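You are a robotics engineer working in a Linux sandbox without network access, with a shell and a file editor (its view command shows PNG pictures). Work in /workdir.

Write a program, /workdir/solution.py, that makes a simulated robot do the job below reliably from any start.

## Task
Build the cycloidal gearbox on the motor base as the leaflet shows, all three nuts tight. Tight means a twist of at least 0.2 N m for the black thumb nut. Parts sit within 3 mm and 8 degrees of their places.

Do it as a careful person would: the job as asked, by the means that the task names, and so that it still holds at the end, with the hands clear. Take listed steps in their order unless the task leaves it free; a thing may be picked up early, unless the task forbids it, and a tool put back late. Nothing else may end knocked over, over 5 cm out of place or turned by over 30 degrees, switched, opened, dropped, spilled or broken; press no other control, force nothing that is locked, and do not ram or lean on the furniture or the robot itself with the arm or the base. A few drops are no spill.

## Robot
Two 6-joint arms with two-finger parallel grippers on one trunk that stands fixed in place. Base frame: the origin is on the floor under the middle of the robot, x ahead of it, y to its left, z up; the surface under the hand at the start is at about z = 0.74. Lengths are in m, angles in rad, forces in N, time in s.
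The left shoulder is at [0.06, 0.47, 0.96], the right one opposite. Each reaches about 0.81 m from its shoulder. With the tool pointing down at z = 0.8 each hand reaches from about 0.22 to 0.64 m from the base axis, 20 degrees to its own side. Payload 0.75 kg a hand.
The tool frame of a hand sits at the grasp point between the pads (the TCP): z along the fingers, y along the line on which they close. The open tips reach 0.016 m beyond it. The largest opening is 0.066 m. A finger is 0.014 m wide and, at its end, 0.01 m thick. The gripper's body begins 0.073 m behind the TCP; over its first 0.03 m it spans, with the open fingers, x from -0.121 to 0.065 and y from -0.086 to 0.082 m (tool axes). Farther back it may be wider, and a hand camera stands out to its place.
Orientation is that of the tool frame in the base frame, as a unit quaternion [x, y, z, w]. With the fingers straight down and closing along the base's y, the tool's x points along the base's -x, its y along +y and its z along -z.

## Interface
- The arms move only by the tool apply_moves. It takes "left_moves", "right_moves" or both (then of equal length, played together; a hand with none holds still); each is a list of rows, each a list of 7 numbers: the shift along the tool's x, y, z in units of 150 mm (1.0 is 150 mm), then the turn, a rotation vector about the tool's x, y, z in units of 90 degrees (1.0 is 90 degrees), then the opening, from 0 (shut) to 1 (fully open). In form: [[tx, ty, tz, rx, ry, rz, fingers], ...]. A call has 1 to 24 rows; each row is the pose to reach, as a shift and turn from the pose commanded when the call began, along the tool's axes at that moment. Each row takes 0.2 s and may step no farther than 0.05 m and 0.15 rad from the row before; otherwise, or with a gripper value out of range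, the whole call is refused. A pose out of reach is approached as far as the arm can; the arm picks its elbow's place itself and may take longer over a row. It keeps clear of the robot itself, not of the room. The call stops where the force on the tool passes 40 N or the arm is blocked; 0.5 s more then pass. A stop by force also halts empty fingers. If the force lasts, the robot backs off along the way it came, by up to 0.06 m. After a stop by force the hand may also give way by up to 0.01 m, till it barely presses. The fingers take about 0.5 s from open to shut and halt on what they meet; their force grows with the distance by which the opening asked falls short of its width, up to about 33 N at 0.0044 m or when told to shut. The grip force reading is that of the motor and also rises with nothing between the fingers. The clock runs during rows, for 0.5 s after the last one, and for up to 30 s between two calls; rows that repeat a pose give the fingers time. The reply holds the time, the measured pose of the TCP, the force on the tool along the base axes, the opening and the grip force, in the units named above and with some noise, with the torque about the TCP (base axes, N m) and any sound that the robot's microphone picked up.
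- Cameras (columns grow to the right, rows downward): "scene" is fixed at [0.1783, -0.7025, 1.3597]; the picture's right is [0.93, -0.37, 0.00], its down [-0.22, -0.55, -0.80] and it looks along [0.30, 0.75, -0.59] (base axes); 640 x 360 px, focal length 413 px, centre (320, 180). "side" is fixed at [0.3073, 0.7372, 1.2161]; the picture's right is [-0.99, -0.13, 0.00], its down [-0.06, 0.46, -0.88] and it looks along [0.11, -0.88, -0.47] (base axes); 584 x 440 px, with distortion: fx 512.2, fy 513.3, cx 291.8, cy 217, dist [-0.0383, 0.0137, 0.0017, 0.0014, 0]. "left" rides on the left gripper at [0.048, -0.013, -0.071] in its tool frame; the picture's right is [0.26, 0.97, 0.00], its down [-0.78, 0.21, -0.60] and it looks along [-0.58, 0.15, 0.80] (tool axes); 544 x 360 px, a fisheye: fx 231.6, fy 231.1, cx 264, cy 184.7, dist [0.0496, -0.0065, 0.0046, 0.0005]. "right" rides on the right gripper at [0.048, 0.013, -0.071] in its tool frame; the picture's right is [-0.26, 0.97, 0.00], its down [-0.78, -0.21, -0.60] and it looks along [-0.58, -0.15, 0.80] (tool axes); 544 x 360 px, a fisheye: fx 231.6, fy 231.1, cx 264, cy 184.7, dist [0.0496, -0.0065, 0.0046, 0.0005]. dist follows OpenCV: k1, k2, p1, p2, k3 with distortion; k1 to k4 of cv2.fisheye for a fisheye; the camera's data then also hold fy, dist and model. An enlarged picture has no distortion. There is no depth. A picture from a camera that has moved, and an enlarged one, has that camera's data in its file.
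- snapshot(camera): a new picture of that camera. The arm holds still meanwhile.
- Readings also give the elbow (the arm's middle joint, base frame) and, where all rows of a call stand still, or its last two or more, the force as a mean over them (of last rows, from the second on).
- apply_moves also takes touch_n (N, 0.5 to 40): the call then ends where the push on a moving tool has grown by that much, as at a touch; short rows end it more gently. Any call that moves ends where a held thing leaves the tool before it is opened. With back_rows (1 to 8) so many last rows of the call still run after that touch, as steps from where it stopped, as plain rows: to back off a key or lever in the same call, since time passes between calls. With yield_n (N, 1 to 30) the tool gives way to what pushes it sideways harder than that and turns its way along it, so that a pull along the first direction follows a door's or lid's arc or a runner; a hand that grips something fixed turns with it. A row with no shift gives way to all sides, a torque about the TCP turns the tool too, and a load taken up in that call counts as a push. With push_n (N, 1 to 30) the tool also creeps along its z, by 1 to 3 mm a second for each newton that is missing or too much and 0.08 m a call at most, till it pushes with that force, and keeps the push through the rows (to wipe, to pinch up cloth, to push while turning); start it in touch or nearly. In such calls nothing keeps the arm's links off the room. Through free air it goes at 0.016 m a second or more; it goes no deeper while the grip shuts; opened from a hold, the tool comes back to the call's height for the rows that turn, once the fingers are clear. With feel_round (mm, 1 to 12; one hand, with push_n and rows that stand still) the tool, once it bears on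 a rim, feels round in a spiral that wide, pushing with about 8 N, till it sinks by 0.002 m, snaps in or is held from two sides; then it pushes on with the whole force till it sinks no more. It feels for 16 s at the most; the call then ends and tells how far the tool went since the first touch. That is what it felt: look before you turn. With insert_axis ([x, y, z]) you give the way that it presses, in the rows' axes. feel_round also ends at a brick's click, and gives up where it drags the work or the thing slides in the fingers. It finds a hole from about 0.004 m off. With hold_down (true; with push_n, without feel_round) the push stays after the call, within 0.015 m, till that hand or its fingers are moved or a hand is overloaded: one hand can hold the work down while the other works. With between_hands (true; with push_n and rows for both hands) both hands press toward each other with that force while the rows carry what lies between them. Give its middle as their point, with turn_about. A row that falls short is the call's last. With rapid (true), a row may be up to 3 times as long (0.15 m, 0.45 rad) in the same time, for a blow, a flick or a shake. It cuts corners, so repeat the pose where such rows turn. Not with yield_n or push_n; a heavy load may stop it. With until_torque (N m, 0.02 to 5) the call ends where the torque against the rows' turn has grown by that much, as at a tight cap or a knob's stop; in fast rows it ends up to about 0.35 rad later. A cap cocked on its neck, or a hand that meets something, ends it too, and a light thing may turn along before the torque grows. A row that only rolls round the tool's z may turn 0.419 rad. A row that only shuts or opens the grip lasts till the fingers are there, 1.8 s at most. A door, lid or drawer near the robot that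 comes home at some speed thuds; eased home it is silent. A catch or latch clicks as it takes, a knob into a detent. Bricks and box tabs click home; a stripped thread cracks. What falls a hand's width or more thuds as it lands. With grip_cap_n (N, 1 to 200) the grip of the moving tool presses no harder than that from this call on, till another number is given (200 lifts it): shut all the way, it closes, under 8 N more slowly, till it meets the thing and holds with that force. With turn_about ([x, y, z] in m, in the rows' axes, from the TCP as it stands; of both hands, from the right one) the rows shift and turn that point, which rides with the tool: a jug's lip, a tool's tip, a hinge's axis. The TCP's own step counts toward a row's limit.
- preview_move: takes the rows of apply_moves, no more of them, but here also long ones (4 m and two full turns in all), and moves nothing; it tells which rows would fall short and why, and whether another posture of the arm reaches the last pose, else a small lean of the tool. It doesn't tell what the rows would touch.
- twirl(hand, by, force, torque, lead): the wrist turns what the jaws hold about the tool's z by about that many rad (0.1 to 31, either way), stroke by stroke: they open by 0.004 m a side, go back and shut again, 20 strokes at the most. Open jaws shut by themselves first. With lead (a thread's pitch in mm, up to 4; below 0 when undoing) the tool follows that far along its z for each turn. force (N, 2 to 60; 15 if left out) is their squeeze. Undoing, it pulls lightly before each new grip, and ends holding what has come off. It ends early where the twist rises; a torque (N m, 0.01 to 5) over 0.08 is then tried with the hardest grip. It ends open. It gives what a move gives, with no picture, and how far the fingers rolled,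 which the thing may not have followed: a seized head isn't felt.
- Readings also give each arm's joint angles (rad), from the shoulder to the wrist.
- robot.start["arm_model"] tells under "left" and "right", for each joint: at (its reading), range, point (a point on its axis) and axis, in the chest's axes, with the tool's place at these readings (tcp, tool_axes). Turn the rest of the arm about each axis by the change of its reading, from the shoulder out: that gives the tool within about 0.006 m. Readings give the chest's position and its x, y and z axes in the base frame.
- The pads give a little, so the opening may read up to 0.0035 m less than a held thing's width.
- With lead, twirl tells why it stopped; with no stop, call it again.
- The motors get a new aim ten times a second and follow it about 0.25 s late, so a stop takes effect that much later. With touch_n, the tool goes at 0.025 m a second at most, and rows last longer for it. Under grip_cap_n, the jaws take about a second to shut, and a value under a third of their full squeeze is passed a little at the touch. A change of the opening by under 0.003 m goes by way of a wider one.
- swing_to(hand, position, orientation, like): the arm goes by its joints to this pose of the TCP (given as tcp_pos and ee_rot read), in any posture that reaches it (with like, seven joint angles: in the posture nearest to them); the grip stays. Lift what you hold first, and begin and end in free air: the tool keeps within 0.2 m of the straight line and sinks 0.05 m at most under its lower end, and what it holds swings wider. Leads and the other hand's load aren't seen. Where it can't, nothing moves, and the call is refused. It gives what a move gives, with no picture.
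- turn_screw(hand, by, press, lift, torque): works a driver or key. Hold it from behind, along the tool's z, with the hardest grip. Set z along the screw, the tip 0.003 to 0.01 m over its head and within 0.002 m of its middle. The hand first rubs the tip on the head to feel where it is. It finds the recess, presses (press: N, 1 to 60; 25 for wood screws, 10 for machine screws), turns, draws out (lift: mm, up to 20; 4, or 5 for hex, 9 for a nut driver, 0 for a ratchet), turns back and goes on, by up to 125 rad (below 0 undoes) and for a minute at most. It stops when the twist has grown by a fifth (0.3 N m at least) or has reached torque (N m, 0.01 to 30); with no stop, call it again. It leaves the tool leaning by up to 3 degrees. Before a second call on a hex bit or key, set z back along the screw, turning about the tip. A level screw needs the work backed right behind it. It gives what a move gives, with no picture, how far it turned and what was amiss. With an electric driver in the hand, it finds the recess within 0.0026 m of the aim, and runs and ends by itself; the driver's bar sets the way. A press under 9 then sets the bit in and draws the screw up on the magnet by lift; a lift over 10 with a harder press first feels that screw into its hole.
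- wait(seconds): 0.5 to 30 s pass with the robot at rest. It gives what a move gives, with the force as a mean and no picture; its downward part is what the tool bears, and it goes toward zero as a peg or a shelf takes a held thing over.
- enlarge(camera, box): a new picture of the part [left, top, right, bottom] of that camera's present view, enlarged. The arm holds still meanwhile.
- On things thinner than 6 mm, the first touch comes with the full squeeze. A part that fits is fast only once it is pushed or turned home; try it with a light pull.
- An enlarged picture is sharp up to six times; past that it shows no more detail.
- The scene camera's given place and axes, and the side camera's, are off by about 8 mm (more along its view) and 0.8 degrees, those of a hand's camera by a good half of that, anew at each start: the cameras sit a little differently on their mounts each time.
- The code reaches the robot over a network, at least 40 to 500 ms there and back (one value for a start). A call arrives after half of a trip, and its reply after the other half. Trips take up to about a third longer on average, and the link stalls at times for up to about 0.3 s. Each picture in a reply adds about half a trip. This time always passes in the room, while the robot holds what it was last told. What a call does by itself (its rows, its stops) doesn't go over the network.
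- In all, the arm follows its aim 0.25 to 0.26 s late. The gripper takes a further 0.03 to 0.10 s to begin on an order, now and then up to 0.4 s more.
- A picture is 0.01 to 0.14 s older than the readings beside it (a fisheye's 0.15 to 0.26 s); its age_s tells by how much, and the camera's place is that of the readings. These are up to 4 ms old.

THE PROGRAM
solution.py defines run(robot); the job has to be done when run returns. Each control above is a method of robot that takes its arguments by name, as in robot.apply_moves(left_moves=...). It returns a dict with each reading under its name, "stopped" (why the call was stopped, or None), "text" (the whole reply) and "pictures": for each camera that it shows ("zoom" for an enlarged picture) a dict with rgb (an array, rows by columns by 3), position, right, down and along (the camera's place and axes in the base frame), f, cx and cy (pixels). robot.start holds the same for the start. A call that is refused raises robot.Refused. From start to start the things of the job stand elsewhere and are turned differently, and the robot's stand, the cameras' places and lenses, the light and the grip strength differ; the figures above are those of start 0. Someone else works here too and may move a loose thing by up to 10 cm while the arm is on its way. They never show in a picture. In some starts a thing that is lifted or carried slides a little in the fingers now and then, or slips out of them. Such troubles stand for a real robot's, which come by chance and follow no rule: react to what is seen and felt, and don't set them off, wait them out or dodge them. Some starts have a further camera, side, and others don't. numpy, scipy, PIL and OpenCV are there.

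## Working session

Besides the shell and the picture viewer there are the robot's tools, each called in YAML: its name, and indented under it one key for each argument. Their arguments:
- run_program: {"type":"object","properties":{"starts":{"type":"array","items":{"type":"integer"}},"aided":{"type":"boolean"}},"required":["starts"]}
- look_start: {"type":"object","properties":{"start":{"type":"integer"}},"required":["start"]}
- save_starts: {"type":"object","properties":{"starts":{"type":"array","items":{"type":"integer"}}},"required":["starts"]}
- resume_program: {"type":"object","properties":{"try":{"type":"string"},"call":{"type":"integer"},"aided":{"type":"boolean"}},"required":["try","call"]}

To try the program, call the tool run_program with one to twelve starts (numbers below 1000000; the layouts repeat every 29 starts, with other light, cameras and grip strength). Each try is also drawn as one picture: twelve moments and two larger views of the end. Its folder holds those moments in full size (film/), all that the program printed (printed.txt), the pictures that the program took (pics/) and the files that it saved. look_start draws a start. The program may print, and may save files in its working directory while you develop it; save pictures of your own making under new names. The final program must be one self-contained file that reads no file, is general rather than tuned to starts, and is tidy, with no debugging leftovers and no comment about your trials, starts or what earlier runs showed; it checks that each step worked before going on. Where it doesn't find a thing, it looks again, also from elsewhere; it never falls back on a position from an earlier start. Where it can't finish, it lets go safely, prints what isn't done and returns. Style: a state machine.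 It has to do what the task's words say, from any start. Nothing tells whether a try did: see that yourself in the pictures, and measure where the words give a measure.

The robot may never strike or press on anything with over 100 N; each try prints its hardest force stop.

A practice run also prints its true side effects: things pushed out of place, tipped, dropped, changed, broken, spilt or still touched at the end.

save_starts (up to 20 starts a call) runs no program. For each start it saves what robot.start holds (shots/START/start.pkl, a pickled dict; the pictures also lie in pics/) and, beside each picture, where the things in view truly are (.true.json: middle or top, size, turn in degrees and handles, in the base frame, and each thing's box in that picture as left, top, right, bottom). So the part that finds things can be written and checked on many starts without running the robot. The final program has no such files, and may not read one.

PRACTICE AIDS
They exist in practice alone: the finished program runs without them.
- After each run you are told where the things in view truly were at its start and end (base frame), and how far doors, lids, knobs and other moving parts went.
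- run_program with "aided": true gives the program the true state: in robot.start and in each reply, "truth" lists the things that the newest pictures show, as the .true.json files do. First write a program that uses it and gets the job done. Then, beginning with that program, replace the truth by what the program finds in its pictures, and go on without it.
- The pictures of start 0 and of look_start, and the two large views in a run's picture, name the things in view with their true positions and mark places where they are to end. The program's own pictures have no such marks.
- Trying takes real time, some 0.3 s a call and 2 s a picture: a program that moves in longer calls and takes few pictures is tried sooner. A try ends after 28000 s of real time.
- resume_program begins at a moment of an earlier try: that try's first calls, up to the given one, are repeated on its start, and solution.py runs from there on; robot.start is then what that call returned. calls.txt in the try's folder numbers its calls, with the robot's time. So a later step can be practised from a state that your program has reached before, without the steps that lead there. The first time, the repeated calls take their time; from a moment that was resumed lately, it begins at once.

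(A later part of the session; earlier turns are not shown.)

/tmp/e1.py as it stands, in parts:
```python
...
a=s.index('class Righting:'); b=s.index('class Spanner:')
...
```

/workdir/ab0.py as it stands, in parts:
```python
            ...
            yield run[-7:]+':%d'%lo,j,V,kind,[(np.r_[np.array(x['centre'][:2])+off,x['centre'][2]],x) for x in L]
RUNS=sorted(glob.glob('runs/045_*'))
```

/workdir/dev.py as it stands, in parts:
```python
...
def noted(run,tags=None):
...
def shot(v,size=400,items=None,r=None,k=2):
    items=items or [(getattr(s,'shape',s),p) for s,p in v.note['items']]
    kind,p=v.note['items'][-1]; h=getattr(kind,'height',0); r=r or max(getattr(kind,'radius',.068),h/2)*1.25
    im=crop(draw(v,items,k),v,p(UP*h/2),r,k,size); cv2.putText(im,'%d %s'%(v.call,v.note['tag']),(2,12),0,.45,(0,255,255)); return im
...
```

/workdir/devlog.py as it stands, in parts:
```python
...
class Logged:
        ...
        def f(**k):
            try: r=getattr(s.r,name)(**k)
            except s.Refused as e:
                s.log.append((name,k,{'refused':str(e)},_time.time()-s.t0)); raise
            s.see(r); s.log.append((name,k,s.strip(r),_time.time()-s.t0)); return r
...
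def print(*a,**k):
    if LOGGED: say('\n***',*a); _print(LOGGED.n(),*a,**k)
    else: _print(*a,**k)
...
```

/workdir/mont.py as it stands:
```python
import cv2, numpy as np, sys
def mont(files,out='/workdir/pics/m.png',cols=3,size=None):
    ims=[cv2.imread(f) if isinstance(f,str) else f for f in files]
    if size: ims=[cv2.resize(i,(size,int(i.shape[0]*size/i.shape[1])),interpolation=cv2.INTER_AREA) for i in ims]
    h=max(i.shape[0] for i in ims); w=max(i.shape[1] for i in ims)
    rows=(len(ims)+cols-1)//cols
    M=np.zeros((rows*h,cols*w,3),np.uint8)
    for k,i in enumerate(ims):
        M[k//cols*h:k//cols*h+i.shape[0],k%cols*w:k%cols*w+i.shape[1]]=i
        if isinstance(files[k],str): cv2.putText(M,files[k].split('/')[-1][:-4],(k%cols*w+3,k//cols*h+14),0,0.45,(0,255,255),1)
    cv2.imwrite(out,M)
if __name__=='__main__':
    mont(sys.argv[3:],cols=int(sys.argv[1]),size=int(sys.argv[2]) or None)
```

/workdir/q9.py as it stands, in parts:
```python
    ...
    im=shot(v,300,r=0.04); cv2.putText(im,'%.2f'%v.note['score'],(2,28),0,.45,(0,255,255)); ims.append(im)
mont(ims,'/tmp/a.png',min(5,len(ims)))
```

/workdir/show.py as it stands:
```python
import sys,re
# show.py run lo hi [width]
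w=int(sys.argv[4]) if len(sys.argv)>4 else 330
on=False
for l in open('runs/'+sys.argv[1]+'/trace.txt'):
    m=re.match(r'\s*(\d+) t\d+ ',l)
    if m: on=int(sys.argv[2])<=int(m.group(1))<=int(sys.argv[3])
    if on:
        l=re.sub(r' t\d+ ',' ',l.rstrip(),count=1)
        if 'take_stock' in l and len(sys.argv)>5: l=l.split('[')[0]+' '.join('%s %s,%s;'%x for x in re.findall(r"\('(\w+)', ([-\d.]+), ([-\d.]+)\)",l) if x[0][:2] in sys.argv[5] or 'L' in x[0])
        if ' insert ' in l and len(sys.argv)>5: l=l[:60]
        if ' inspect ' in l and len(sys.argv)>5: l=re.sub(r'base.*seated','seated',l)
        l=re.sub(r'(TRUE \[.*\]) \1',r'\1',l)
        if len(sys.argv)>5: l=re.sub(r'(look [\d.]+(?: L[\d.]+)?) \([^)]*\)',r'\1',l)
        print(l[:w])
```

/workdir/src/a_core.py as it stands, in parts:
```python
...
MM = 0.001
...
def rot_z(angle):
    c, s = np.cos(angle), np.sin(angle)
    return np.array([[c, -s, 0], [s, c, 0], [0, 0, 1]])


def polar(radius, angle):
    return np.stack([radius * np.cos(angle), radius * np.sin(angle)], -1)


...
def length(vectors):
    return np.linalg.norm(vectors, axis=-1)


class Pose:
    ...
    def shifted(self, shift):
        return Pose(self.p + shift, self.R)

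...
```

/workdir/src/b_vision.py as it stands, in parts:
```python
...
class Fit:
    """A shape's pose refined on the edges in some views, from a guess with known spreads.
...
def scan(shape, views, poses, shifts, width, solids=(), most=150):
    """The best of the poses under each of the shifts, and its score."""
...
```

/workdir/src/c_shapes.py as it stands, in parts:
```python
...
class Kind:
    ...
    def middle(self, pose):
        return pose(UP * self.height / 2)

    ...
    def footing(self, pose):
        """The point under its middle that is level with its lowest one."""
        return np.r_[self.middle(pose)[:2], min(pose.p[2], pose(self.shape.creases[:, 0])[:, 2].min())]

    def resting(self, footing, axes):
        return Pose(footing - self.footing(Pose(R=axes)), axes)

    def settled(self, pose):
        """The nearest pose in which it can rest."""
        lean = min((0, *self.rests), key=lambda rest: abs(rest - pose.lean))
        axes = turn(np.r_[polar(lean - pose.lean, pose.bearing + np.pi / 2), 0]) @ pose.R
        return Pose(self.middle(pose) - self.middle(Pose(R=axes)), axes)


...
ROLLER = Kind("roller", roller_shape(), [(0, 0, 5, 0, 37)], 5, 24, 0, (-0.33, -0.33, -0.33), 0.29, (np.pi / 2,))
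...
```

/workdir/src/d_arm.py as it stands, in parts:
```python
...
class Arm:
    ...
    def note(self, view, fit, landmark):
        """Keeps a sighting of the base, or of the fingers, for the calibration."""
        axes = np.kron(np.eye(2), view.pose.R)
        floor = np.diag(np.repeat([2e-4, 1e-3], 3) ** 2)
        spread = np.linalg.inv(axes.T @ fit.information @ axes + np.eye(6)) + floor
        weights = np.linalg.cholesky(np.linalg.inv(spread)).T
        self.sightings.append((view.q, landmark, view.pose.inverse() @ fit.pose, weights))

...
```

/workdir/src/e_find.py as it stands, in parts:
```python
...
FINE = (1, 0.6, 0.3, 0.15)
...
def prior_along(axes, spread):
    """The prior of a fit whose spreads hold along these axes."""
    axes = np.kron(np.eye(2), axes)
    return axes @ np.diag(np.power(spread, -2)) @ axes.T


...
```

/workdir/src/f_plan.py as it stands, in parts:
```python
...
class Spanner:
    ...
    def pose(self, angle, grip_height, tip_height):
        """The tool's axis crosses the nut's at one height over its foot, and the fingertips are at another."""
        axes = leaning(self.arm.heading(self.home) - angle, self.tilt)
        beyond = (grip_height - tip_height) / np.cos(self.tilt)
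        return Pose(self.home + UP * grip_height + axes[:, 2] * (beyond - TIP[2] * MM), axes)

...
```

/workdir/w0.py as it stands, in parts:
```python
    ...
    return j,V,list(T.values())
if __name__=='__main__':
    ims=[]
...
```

```bash
cd /workdir && python3 show.py 045_start5 243 425 250 xx | grep -v "insert\|inspect\|recover"; python3 show.py 045_start9 121 500 250 xx | grep -v "insert\|inspect\|recover"
```

```text
  247 survey TRUE [([0.429, -0.091, 0.812], 0), ([0.481, -0.091, 0.812], 0), ([0.273, -0.036, 0.745], 90)]
  281 search_gearbox ongear 0.35/173 (-28.1,49.7,-2.3) lean 0.16
  281 take_stock roL 0.275,-0.057; roL 0.289,0.24;
281 choose rplan right tilt 2.44 cost inf
  282 approach roller [ 0.265 -0.022] look 0.74 L1.54 look 0.58 look 0.74 L1.56 rplan right tilt -0.70 cost 1.3
  285 take go (-1.1,-0.8,-0.7) look 0.80 L1.62 go (1.1,0.1,0.6) w8.8 go (-0.7,-0.0,-1.4)
  290 bring hand 0.52 (0.1,1.2,2.9,-5.5,-3.6) rput lean 0.01 [ 0.293 -0.131  0.74 ] tilt 0.86 cost 1.1
  293 set_down hand 0.59 (0.7,-1.2,-1.8,167.0,-6.2) go (-0.6,-0.1,-1.7) go (-0.0,0.2,-0.8) go (0.8,0.2,-1.0) go (-0.5,0.1,1.0) go (-0.0,1.6,4.7) w21.8 go (-0.2,0.6,-2.2)
301 choose rplan left tilt 2.54 cost inf
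  303 approach roller [0.252 0.242] look 0.59 L1.51 look 0.13 look 0.59 L1.49 rplan left tilt -0.70 cost 5.0
  306 take go (-1.6,0.6,-0.5) look 0.68 L1.56 go (-0.6,0.3,0.2) w0.0 go (1.2,0.8,-0.9)
  311 bring
*** Setback: the roller is not in the fingers
  315 survey TRUE [([0.429, -0.091, 0.812], 0), ([0.481, -0.091, 0.812], 0), ([0.298, -0.112, 0.745], 90)]
  349 search_gearbox ongear 0.44/135 (-31.0,49.5,-1.9) lean 0.09
  349 take_stock roL 0.307,-0.1;
349 choose rplan right tilt -0.60 cost 3.0
  349 approach roller [ 0.307 -0.1  ] look 0.63 L1.62 look 0.62 look 0.84 L1.54 rplan right tilt -2.44 cost inf look 0.81 L1.56 look 0.35 look 0.80 L1.56 rplan right tilt 0.70 cost 1.4
  355 take go (1.0,-0.6,-0.6) look 0.85 L1.56 go (-0.3,-0.5,-1.3) w9.0 go (0.4,0.9,-1.3)
  360 bring hand 0.85 (-0.2,0.0,1.6,8.4,-10.4) rput lean 0.02 [ 0.293 -0.151  0.74 ] tilt -0.87 cost 1.1
*** Setback: stopped in row 8 (right hand): the held thing left the tool; the commanded pose is now the measured one
  366 survey TRUE [([0.429, -0.091, 0.812], 0), ([0.481, -0.091, 0.812], 0), ([0.263, -0.103, 0.745], 90)]
  401 search_gearbox ongear 0.31/245 (-22.4,-23.4,-2.7) lean 0.07
  401 take_stock roL 0.277,-0.1;
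401 choose rplan right tilt 2.44 cost inf
  402 approach roller [ 0.253 -0.128] look 0.82 L1.55 look 0.65 look 0.84 L1.56 rplan right tilt -0.60 cost 0.8
  405 take go (0.2,0.3,-0.4) look 0.88 L1.55 go (-0.3,-0.2,1.3) w8.8 go (-0.1,-0.7,-2.0)
  410 bring hand 0.76 (-1.0,0.2,5.3,19.1,1.8) rput lean 0.01 [ 0.373 -0.151  0.74 ] tilt 0.99 cost 1.4
  413 set_down hand 0.81 (0.8,0.1,-3.9,4.1,-7.0) go (-0.4,-1.6,-1.2) go (0.0,-1.1,-0.5) go (-0.6,-1.7,-0.4) go (-1.8,-1.4,0.0) go (-0.1,-0.1,3.8) w22.6 go (0.6,-0.5,-1.2)
421 choose plan right tilt 0.00 cost 0.0
  421 approach roller [0.276 0.044] look 0.77 look 0.77 look 0.36 L1.55 plan right tilt 0.01 cost 0.0
  424 take go (-0.6,1.0,0.5) look 0.82 go (-0.0,-0.5,-0.2) w8.7 go (0.1,-0.2,-3.3)
  125 survey TRUE [([0.384, 0.018, 0.745], 90)]
  159 search_gearbox ongear 0.38/317 (57.3,6.1,0.9) lean 0.06
  159 take_stock roL 0.396,0.026;
159 choose rplan left tilt 2.44 cost inf
  159 approach roller [ 0.372 -0.002] look 0.73 L1.65 look 0.48 look 0.72 L1.64 rplan left tilt -0.70 cost 3.6
  162 take go (0.6,0.3,-0.2) look 0.73 L1.56 go (1.6,0.1,7.3) go (2.5,-1.5,7.7) go (5.4,-1.4,10.7) go (5.8,-2.6,10.5) go (5.4,-3.3,10.4)
*** Setback: the fingers of the left hand do not get round the part
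  172 survey TRUE [([0.376, 0.024, 0.745], 90)]
  207 take_stock roL 0.552,0.284;
207 choose
*** Setback: there is no room to grip the fallen roller
  210 survey TRUE [([0.376, 0.024, 0.745], 90)]
  244 search_gearbox ongear 0.42/147 (-29.1,51.1,-0.5) lean 0.01
  244 take_stock roL 0.388,0.032;
244 choose rplan left tilt -2.34 cost inf
  244 approach roller [0.364 0.004] look 0.84 L1.57 look 0.69 look 0.83 L1.56 rplan left tilt 0.80 cost 2.8
  247 take go (0.6,0.2,-2.4) look 0.88 L1.57 go (0.9,0.2,0.0) w8.3 go (0.1,1.2,-3.6)
  252 bring hand 0.86 (0.7,1.1,-1.2,-4.6,-1.8) rput lean 0.01 [0.412 0.147 0.74 ] tilt -0.78 cost 0.9
  255 set_down hand 0.87 (0.1,0.0,0.2,5.3,-0.3) go (-0.6,0.2,-0.8) go (-0.7,0.5,-1.3) go (-0.7,0.5,-0.6) go (-0.4,0.3,-0.3) go (0.9,-0.5,3.6) w21.8 go (-0.1,-0.9,-2.3)
263 choose plan right tilt 0.00 cost 0.0
  265 approach roller [0.352 0.001] look 0.77 look 0.76 look 0.36 L1.54 plan right tilt 0.00 cost 0.0
  268 take go (0.5,-1.4,-1.8) look 0.81 go (-0.7,-0.2,-1.3) w8.8 go (-0.7,-0.2,-1.5)
  273 bring hand 0.85 (-0.3,0.5,0.4,3.3,0.0) seat 0.0
*** BUILT roller
286 choose plan left tilt 0.39 cost 0.3
  288 approach roller [0.512 0.052] look 0.77 look 0.77 look 0.40 L1.50 plan left tilt 0.39 cost 0.3
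  291 take go (-0.6,-0.6,-0.2) look 0.84 go (-0.3,0.0,0.0) w8.7 go (-0.1,0.9,-3.8)
  296 bring hand 0.89 (-0.0,-0.4,-0.2,-3.7,2.3) seat 0.6 w18.7 w0.0
*** DROP roller 2 [ 0.4635 -0.04    0.9068]
*** Setback: dropped
  304 survey TRUE [([0.455, -0.103, 0.812], 0), ([0.467, -0.043, 0.809], 90), ([0.417, 0.148, 0.758], 180)]
  338 search_gearbox ongear 0.77/420 (22.4,42.2,4.9) lean 1.57
  338 take_stock roL 0.475,-0.031;
338 choose rplan right tilt -2.74 cost inf
  338 approach roller [ 0.454 -0.061] look 0.62 L1.59 look 0.47 look 0.73 L1.64 rplan right tilt 0.30 cost 2.4
  340 take go (0.6,-1.4,-2.4) look 0.86 L1.54 go (-1.9,2.0,-1.7) go (0.1,0.0,0.3) w8.4 go (0.1,-0.9,-2.8)
  346 bring hand 0.86 (-3.0,-0.9,-0.8,1.5,-2.6) rput lean 1.57 [ 0.295 -0.091  0.745] tilt 0.30 cost 1.0
  349 set_down hand 0.89 (-0.2,0.0,-0.0,1.9,4.5) go (1.1,-0.7,0.6) go (0.4,-0.1,0.1) go (-0.7,-1.1,-0.6) go (-0.2,-1.0,0.5) go (0.8,0.4,4.2) w22.7 go (-1.3,-0.1,-1.7)
357 choose rplan right tilt -0.60 cost 1.0
  357 approach roller [ 0.295 -0.091] look 0.82 L1.55 look 0.30 look 0.65 L1.65 rplan right tilt -0.60 cost 0.8
  360 take go (-0.7,-0.9,-1.6) look 0.89 L1.58 go (-0.8,-0.1,-1.2) w8.9 go (0.0,0.7,-1.9)
  365 bring hand 0.87 (-1.1,0.0,1.9,62.3,-2.2) rput lean 0.01 [ 0.332 -0.133  0.74 ] tilt 1.03 cost 1.4
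  368 set_down hand 0.89 (0.1,0.1,-0.1,-15.4,0.4) go (-0.4,-0.5,-2.0) go (-0.3,-0.9,-1.8) go (-0.4,-0.9,-2.2) go (0.1,0.3,0.3) go (1.1,1.7,4.0) w21.7 go (0.2,1.4,-1.5)
376 choose plan right tilt 0.05 cost 0.0
  376 approach roller [ 0.332 -0.133] look 0.78 look 0.79 look 0.38 L1.57 plan right tilt 0.05 cost 0.0
  379 take go (-0.4,-1.1,-1.9) look 0.84 go (0.9,1.1,0.2) w8.6 go (-0.2,-0.6,-1.5)
  384 bring hand 0.89 (0.4,0.1,-0.6,3.4,0.1) seat 0.1
*** BUILT roller
398 choose plan left tilt 0.39 cost 0.4
  400 approach roller [0.43  0.088] look 0.78 look 0.78 look 0.45 L1.50 plan left tilt 0.39 cost 0.4
  403 take go (-0.2,-0.4,0.8) look 0.85 go (0.3,1.2,0.2) w8.5 go (-0.8,0.6,-2.7) go (-0.7,-0.0,-2.7) w0.0
*** DROP roller 1 [0.4305 0.0417 0.9464]
*** Setback: dropped
  415 survey TRUE [([0.455, -0.103, 0.812], 0), ([0.481, -0.09, 0.812], 0), ([0.417, 0.148, 0.758], 180)]
  449 search_gearbox ongear 0.63/105 (58.0,-1.1,-5.1) lean 0.04
  449 take_stock 
449 choose plan right tilt 0.18 cost 0.8
  449 approach roller [ 0.51  -0.074] look 0.73 look 0.73 look 0.38 L1.56 plan right tilt 0.20 cost 0.9 look 0.74 look 0.75 look 0.43 L1.56 plan right tilt 0.23 cost 0.7
  453 take go (-0.0,0.5,-1.0) look 0.77 go (0.1,0.4,-1.1) w11.7 go (-5.8,-2.7,-24.4)
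  458 bring
*** Setback: the roller is not in the fingers
  462 survey TRUE [([0.455, -0.104, 0.812], 0), ([0.481, -0.092, 0.812], 0), ([0.417, 0.148, 0.758], 180)]
  497 search_gearbox ongear 0.37/245 (63.4,5.5,-0.8) lean 0.14
  497 take_stock 
497 choose plan right tilt 0.41 cost 0.5
  498 approach roller [0.43  0.082] look 0.80 look 0.80 look 0.43 L1.54 plan right tilt 0.40 cost 0.5
```

```bash
cd /workdir && cat > ab2.py <<'E'
from dev import *
V=[]
for run in sorted(glob.glob('runs/045_*')):
    B={}
    for v in noted(run,['look']):
        B.setdefault(v.call,[]).append(v)
    for c,vs in B.items():
        b=max(vs,key=lambda v:v.note['score']); k,p=b.note['items'][0]
        if k is ROLLER and (p.lean>1 or vs[0].note['items'][0][1].lean>1): b.first=vs[0].note['items'][0][1]; b.run=run[-2:]; b.n=len(vs); V.append(b)
def multi(v,pose,solids):
    across=np.r_[polar(1,pose.bearing+np.pi/2),0]; prior=prior_along(pose.R,[.003,.003,.002,.05,.05,.001]); F=[]
    for d in np.arange(-12,12.1,1.5)*MM:
        q=pose.shifted(across*d)
        q=scan(ROLLER.shape,[v],[ROLLER.resting(ROLLER.footing(q),rot_z(a)@q.R) for a in (-.1,-.05,0,.05,.1)],np.outer(np.arange(-8,9)*MM,q.R[:,2]),0.0004,solids)[0]
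        F.append((Fit(ROLLER.shape,[v],q,prior,FINE[1:],solids),d))
    return sorted(F,key=lambda f:-f[0].score)
if __name__=='__main__':
    ims=[]
    for v in V:
        k,p=v.note['items'][0]; p=p if p.lean>1 else v.first; p=ROLLER.settled(p); t=time.time()
        F=multi(v,p,v.note['solids']); f=F[0][0]; other=[g for g,d in F if length((ROLLER.middle(g.pose)-ROLLER.middle(f.pose))[:2])>0.002]
        print(v.run,v.call,'old %.2f new %.2f/%d moved %.1f second %.2f (%.1f) %.1fs'%(v.note['score'],f.score,f.count,1e3*length((ROLLER.middle(f.pose)-ROLLER.middle(p))[:2]),other[0].score,1e3*length((ROLLER.middle(f.pose)-ROLLER.middle(other[0].pose))[:2]),time.time()-t))
        v.note['items']=[(ROLLER,f.pose)]; im=shot(v,220,r=0.026,k=1); cv2.putText(im,'%.2f'%f.score,(2,28),0,.45,(0,255,255)); ims.append(im)
    mont(ims,'/tmp/a.png',8)
E
timeout 500 python3 ab2.py
```

```text
12 317 old 0.80 new 0.83/132 moved 2.4 second 0.80 (2.4) 0.8s
12 320 old 0.84 new 0.84/153 moved 0.1 second 0.69 (2.4) 0.8s
12 323 old 0.83 new 0.84/133 moved 0.0 second 0.79 (2.3) 0.8s
12 325 old 0.84 new 0.85/133 moved 0.0 second 0.73 (2.8) 0.8s
12 409 old 0.56 new 0.53/132 moved 1.3 second 0.50 (3.3) 0.8s
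12 411 old 0.54 new 0.55/132 moved 1.7 second 0.52 (3.5) 0.8s
12 519 old 0.67 new 0.73/100 moved 9.8 second 0.60 (10.1) 0.8s
12 522 old 0.80 new 0.85/132 moved 4.2 second 0.79 (4.2) 0.8s
12 525 old 0.60 new 0.77/132 moved 7.5 second 0.72 (2.4) 0.8s
12 527 old 0.53 new 0.79/111 moved 8.2 second 0.73 (2.7) 0.8s
12 568 old 0.68 new 0.80/103 moved 7.5 second 0.66 (7.7) 0.8s
12 570 old 0.57 new 0.78/107 moved 10.8 second 0.70 (2.5) 0.8s
12 614 old 0.55 new 0.83/134 moved 5.6 second 0.55 (5.5) 0.7s
12 616 old 0.84 new 0.85/135 moved 0.3 second 0.61 (2.4) 0.7s
t4 288 old 0.79 new 0.79/151 moved 0.0 second 0.43 (2.0) 0.8s
t4 291 old 0.80 new 0.77/133 moved 0.9 second 0.61 (2.7) 0.9s
t4 293 old 0.79 new 0.79/133 moved 0.0 second 0.53 (11.2) 0.9s
t4 385 old 0.62 new 0.78/160 moved 1.8 second 0.51 (4.8) 0.9s
t4 388 old 0.85 new 0.88/117 moved 0.4 second 0.62 (2.2) 0.8s
t4 390 old 0.86 new 0.86/120 moved 0.0 second 0.67 (12.5) 0.8s
t4 516 old 0.81 new 0.82/157 moved 0.2 second 0.34 (10.3) 0.8s
t4 518 old 0.87 new 0.87/158 moved 0.0 second 0.46 (13.0) 0.8s
t4 537 old 0.86 new 0.86/151 moved 0.0 second 0.72 (2.1) 0.9s
t4 539 old 0.89 new 0.89/151 moved 0.0 second 0.47 (12.7) 0.9s
t5 285 old 0.74 new 0.77/150 moved 1.7 second 0.57 (2.8) 1.2s
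t5 287 old 0.80 new 0.84/151 moved 1.8 second 0.58 (2.6) 1.1s
t5 306 old 0.59 new 0.67/133 moved 2.5 second 0.47 (10.1) 0.8s
t5 308 old 0.68 new 0.77/105 moved 6.8 second 0.68 (4.5) 1.0s
t5 352 old 0.84 new 0.83/134 moved 0.0 second 0.61 (3.4) 1.0s
t5 355 old 0.81 new 0.80/159 moved 0.2 second 0.54 (2.4) 0.8s
t5 357 old 0.85 new 0.85/168 moved 0.1 second 0.44 (13.6) 0.9s
t5 405 old 0.84 new 0.85/91 moved 0.2 second 0.63 (5.9) 0.8s
t5 407 old 0.88 new 0.88/134 moved 0.0 second 0.64 (10.1) 0.8s
t9 162 old 0.73 new 0.77/134 moved 0.6 second 0.49 (3.3) 0.8s
t9 164 old 0.73 new 0.88/150 moved 3.1 second 0.81 (2.1) 0.9s
t9 247 old 0.84 new 0.84/168 moved 0.1 second 0.48 (3.1) 0.9s
t9 249 old 0.88 new 0.88/167 moved 0.0 second 0.50 (3.3) 0.9s
t9 340 old 0.73 new 0.78/119 moved 4.1 second 0.74 (5.3) 0.8s
t9 342 old 0.86 new 0.88/119 moved 0.5 second 0.57 (2.7) 0.8s
t9 360 old 0.82 new 0.83/134 moved 0.1 second 0.69 (3.4) 1.0s
t9 362 old 0.89 new 0.88/134 moved 0.0 second 0.70 (2.2) 0.8s
```

View /tmp/a.png

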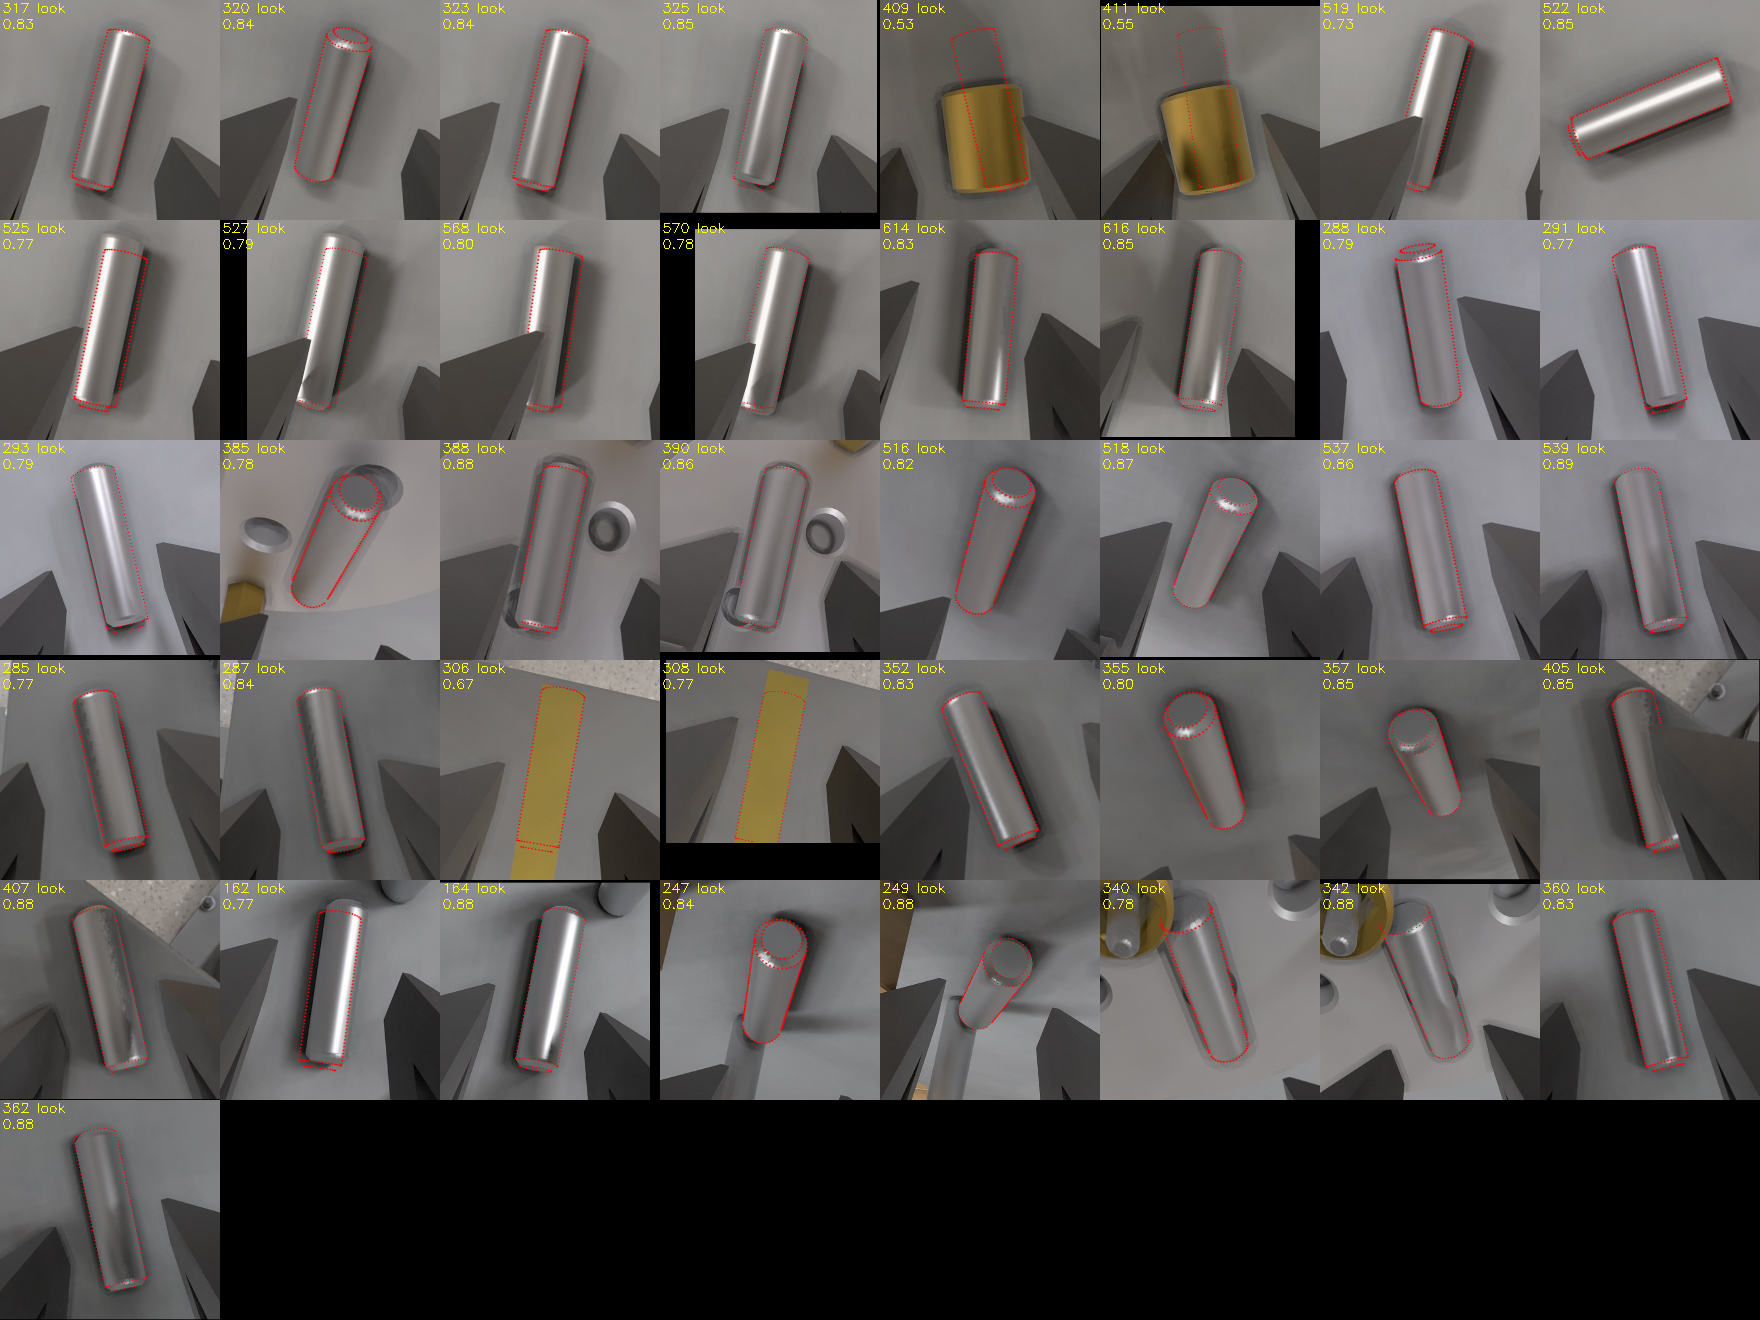

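```bash
cd /workdir && python3 - <<'E'
from dev import *
ims=[]
for run,calls in (('045_start5',(291,294,361,411,414)),('045_start12',(330,333,620,623)),('045_start9',(253,256,366,369))):
    for v in noted('runs/'+run,['hand']):
        if v.call in calls:
            im=shot(v,270,r=0.028,k=1); cv2.putText(im,'%.2f'%v.note['score'],(2,28),0,.45,(0,255,255)); ims.append(im)
mont(ims,'/tmp/a.png',5)
E
grep -h ongear runs/045_start*/trace.txt | sed 's/.*ongear//' | sort -r | head -12
```

```text
 0.82/409 (26.0,-20.6,-10.1) lean 0.01 
 0.81/473 (45.6,18.3,5.0) lean 1.58 
 0.77/420 (22.4,42.2,4.9) lean 1.57 
 0.63/105 (58.0,-1.1,-5.1) lean 0.04 
 0.57/189 (-26.9,47.4,-4.8) lean 0.04 
 0.56/99 (58.0,3.8,-5.2) lean 0.09 
 0.56/388 (-29.4,-47.5,38.9) lean 0.19 
 0.55/400 (-29.3,-46.5,38.6) lean 0.25 
 0.55/397 (-29.5,-46.9,38.7) lean 0.23 
 0.53/408 (-20.8,-55.6,42.7) lean 0.93 
 0.53/253 (59.1,-0.4,31.0) lean 0.06 
 0.50/140 (-29.6,51.8,-2.8) lean 0.08 
```

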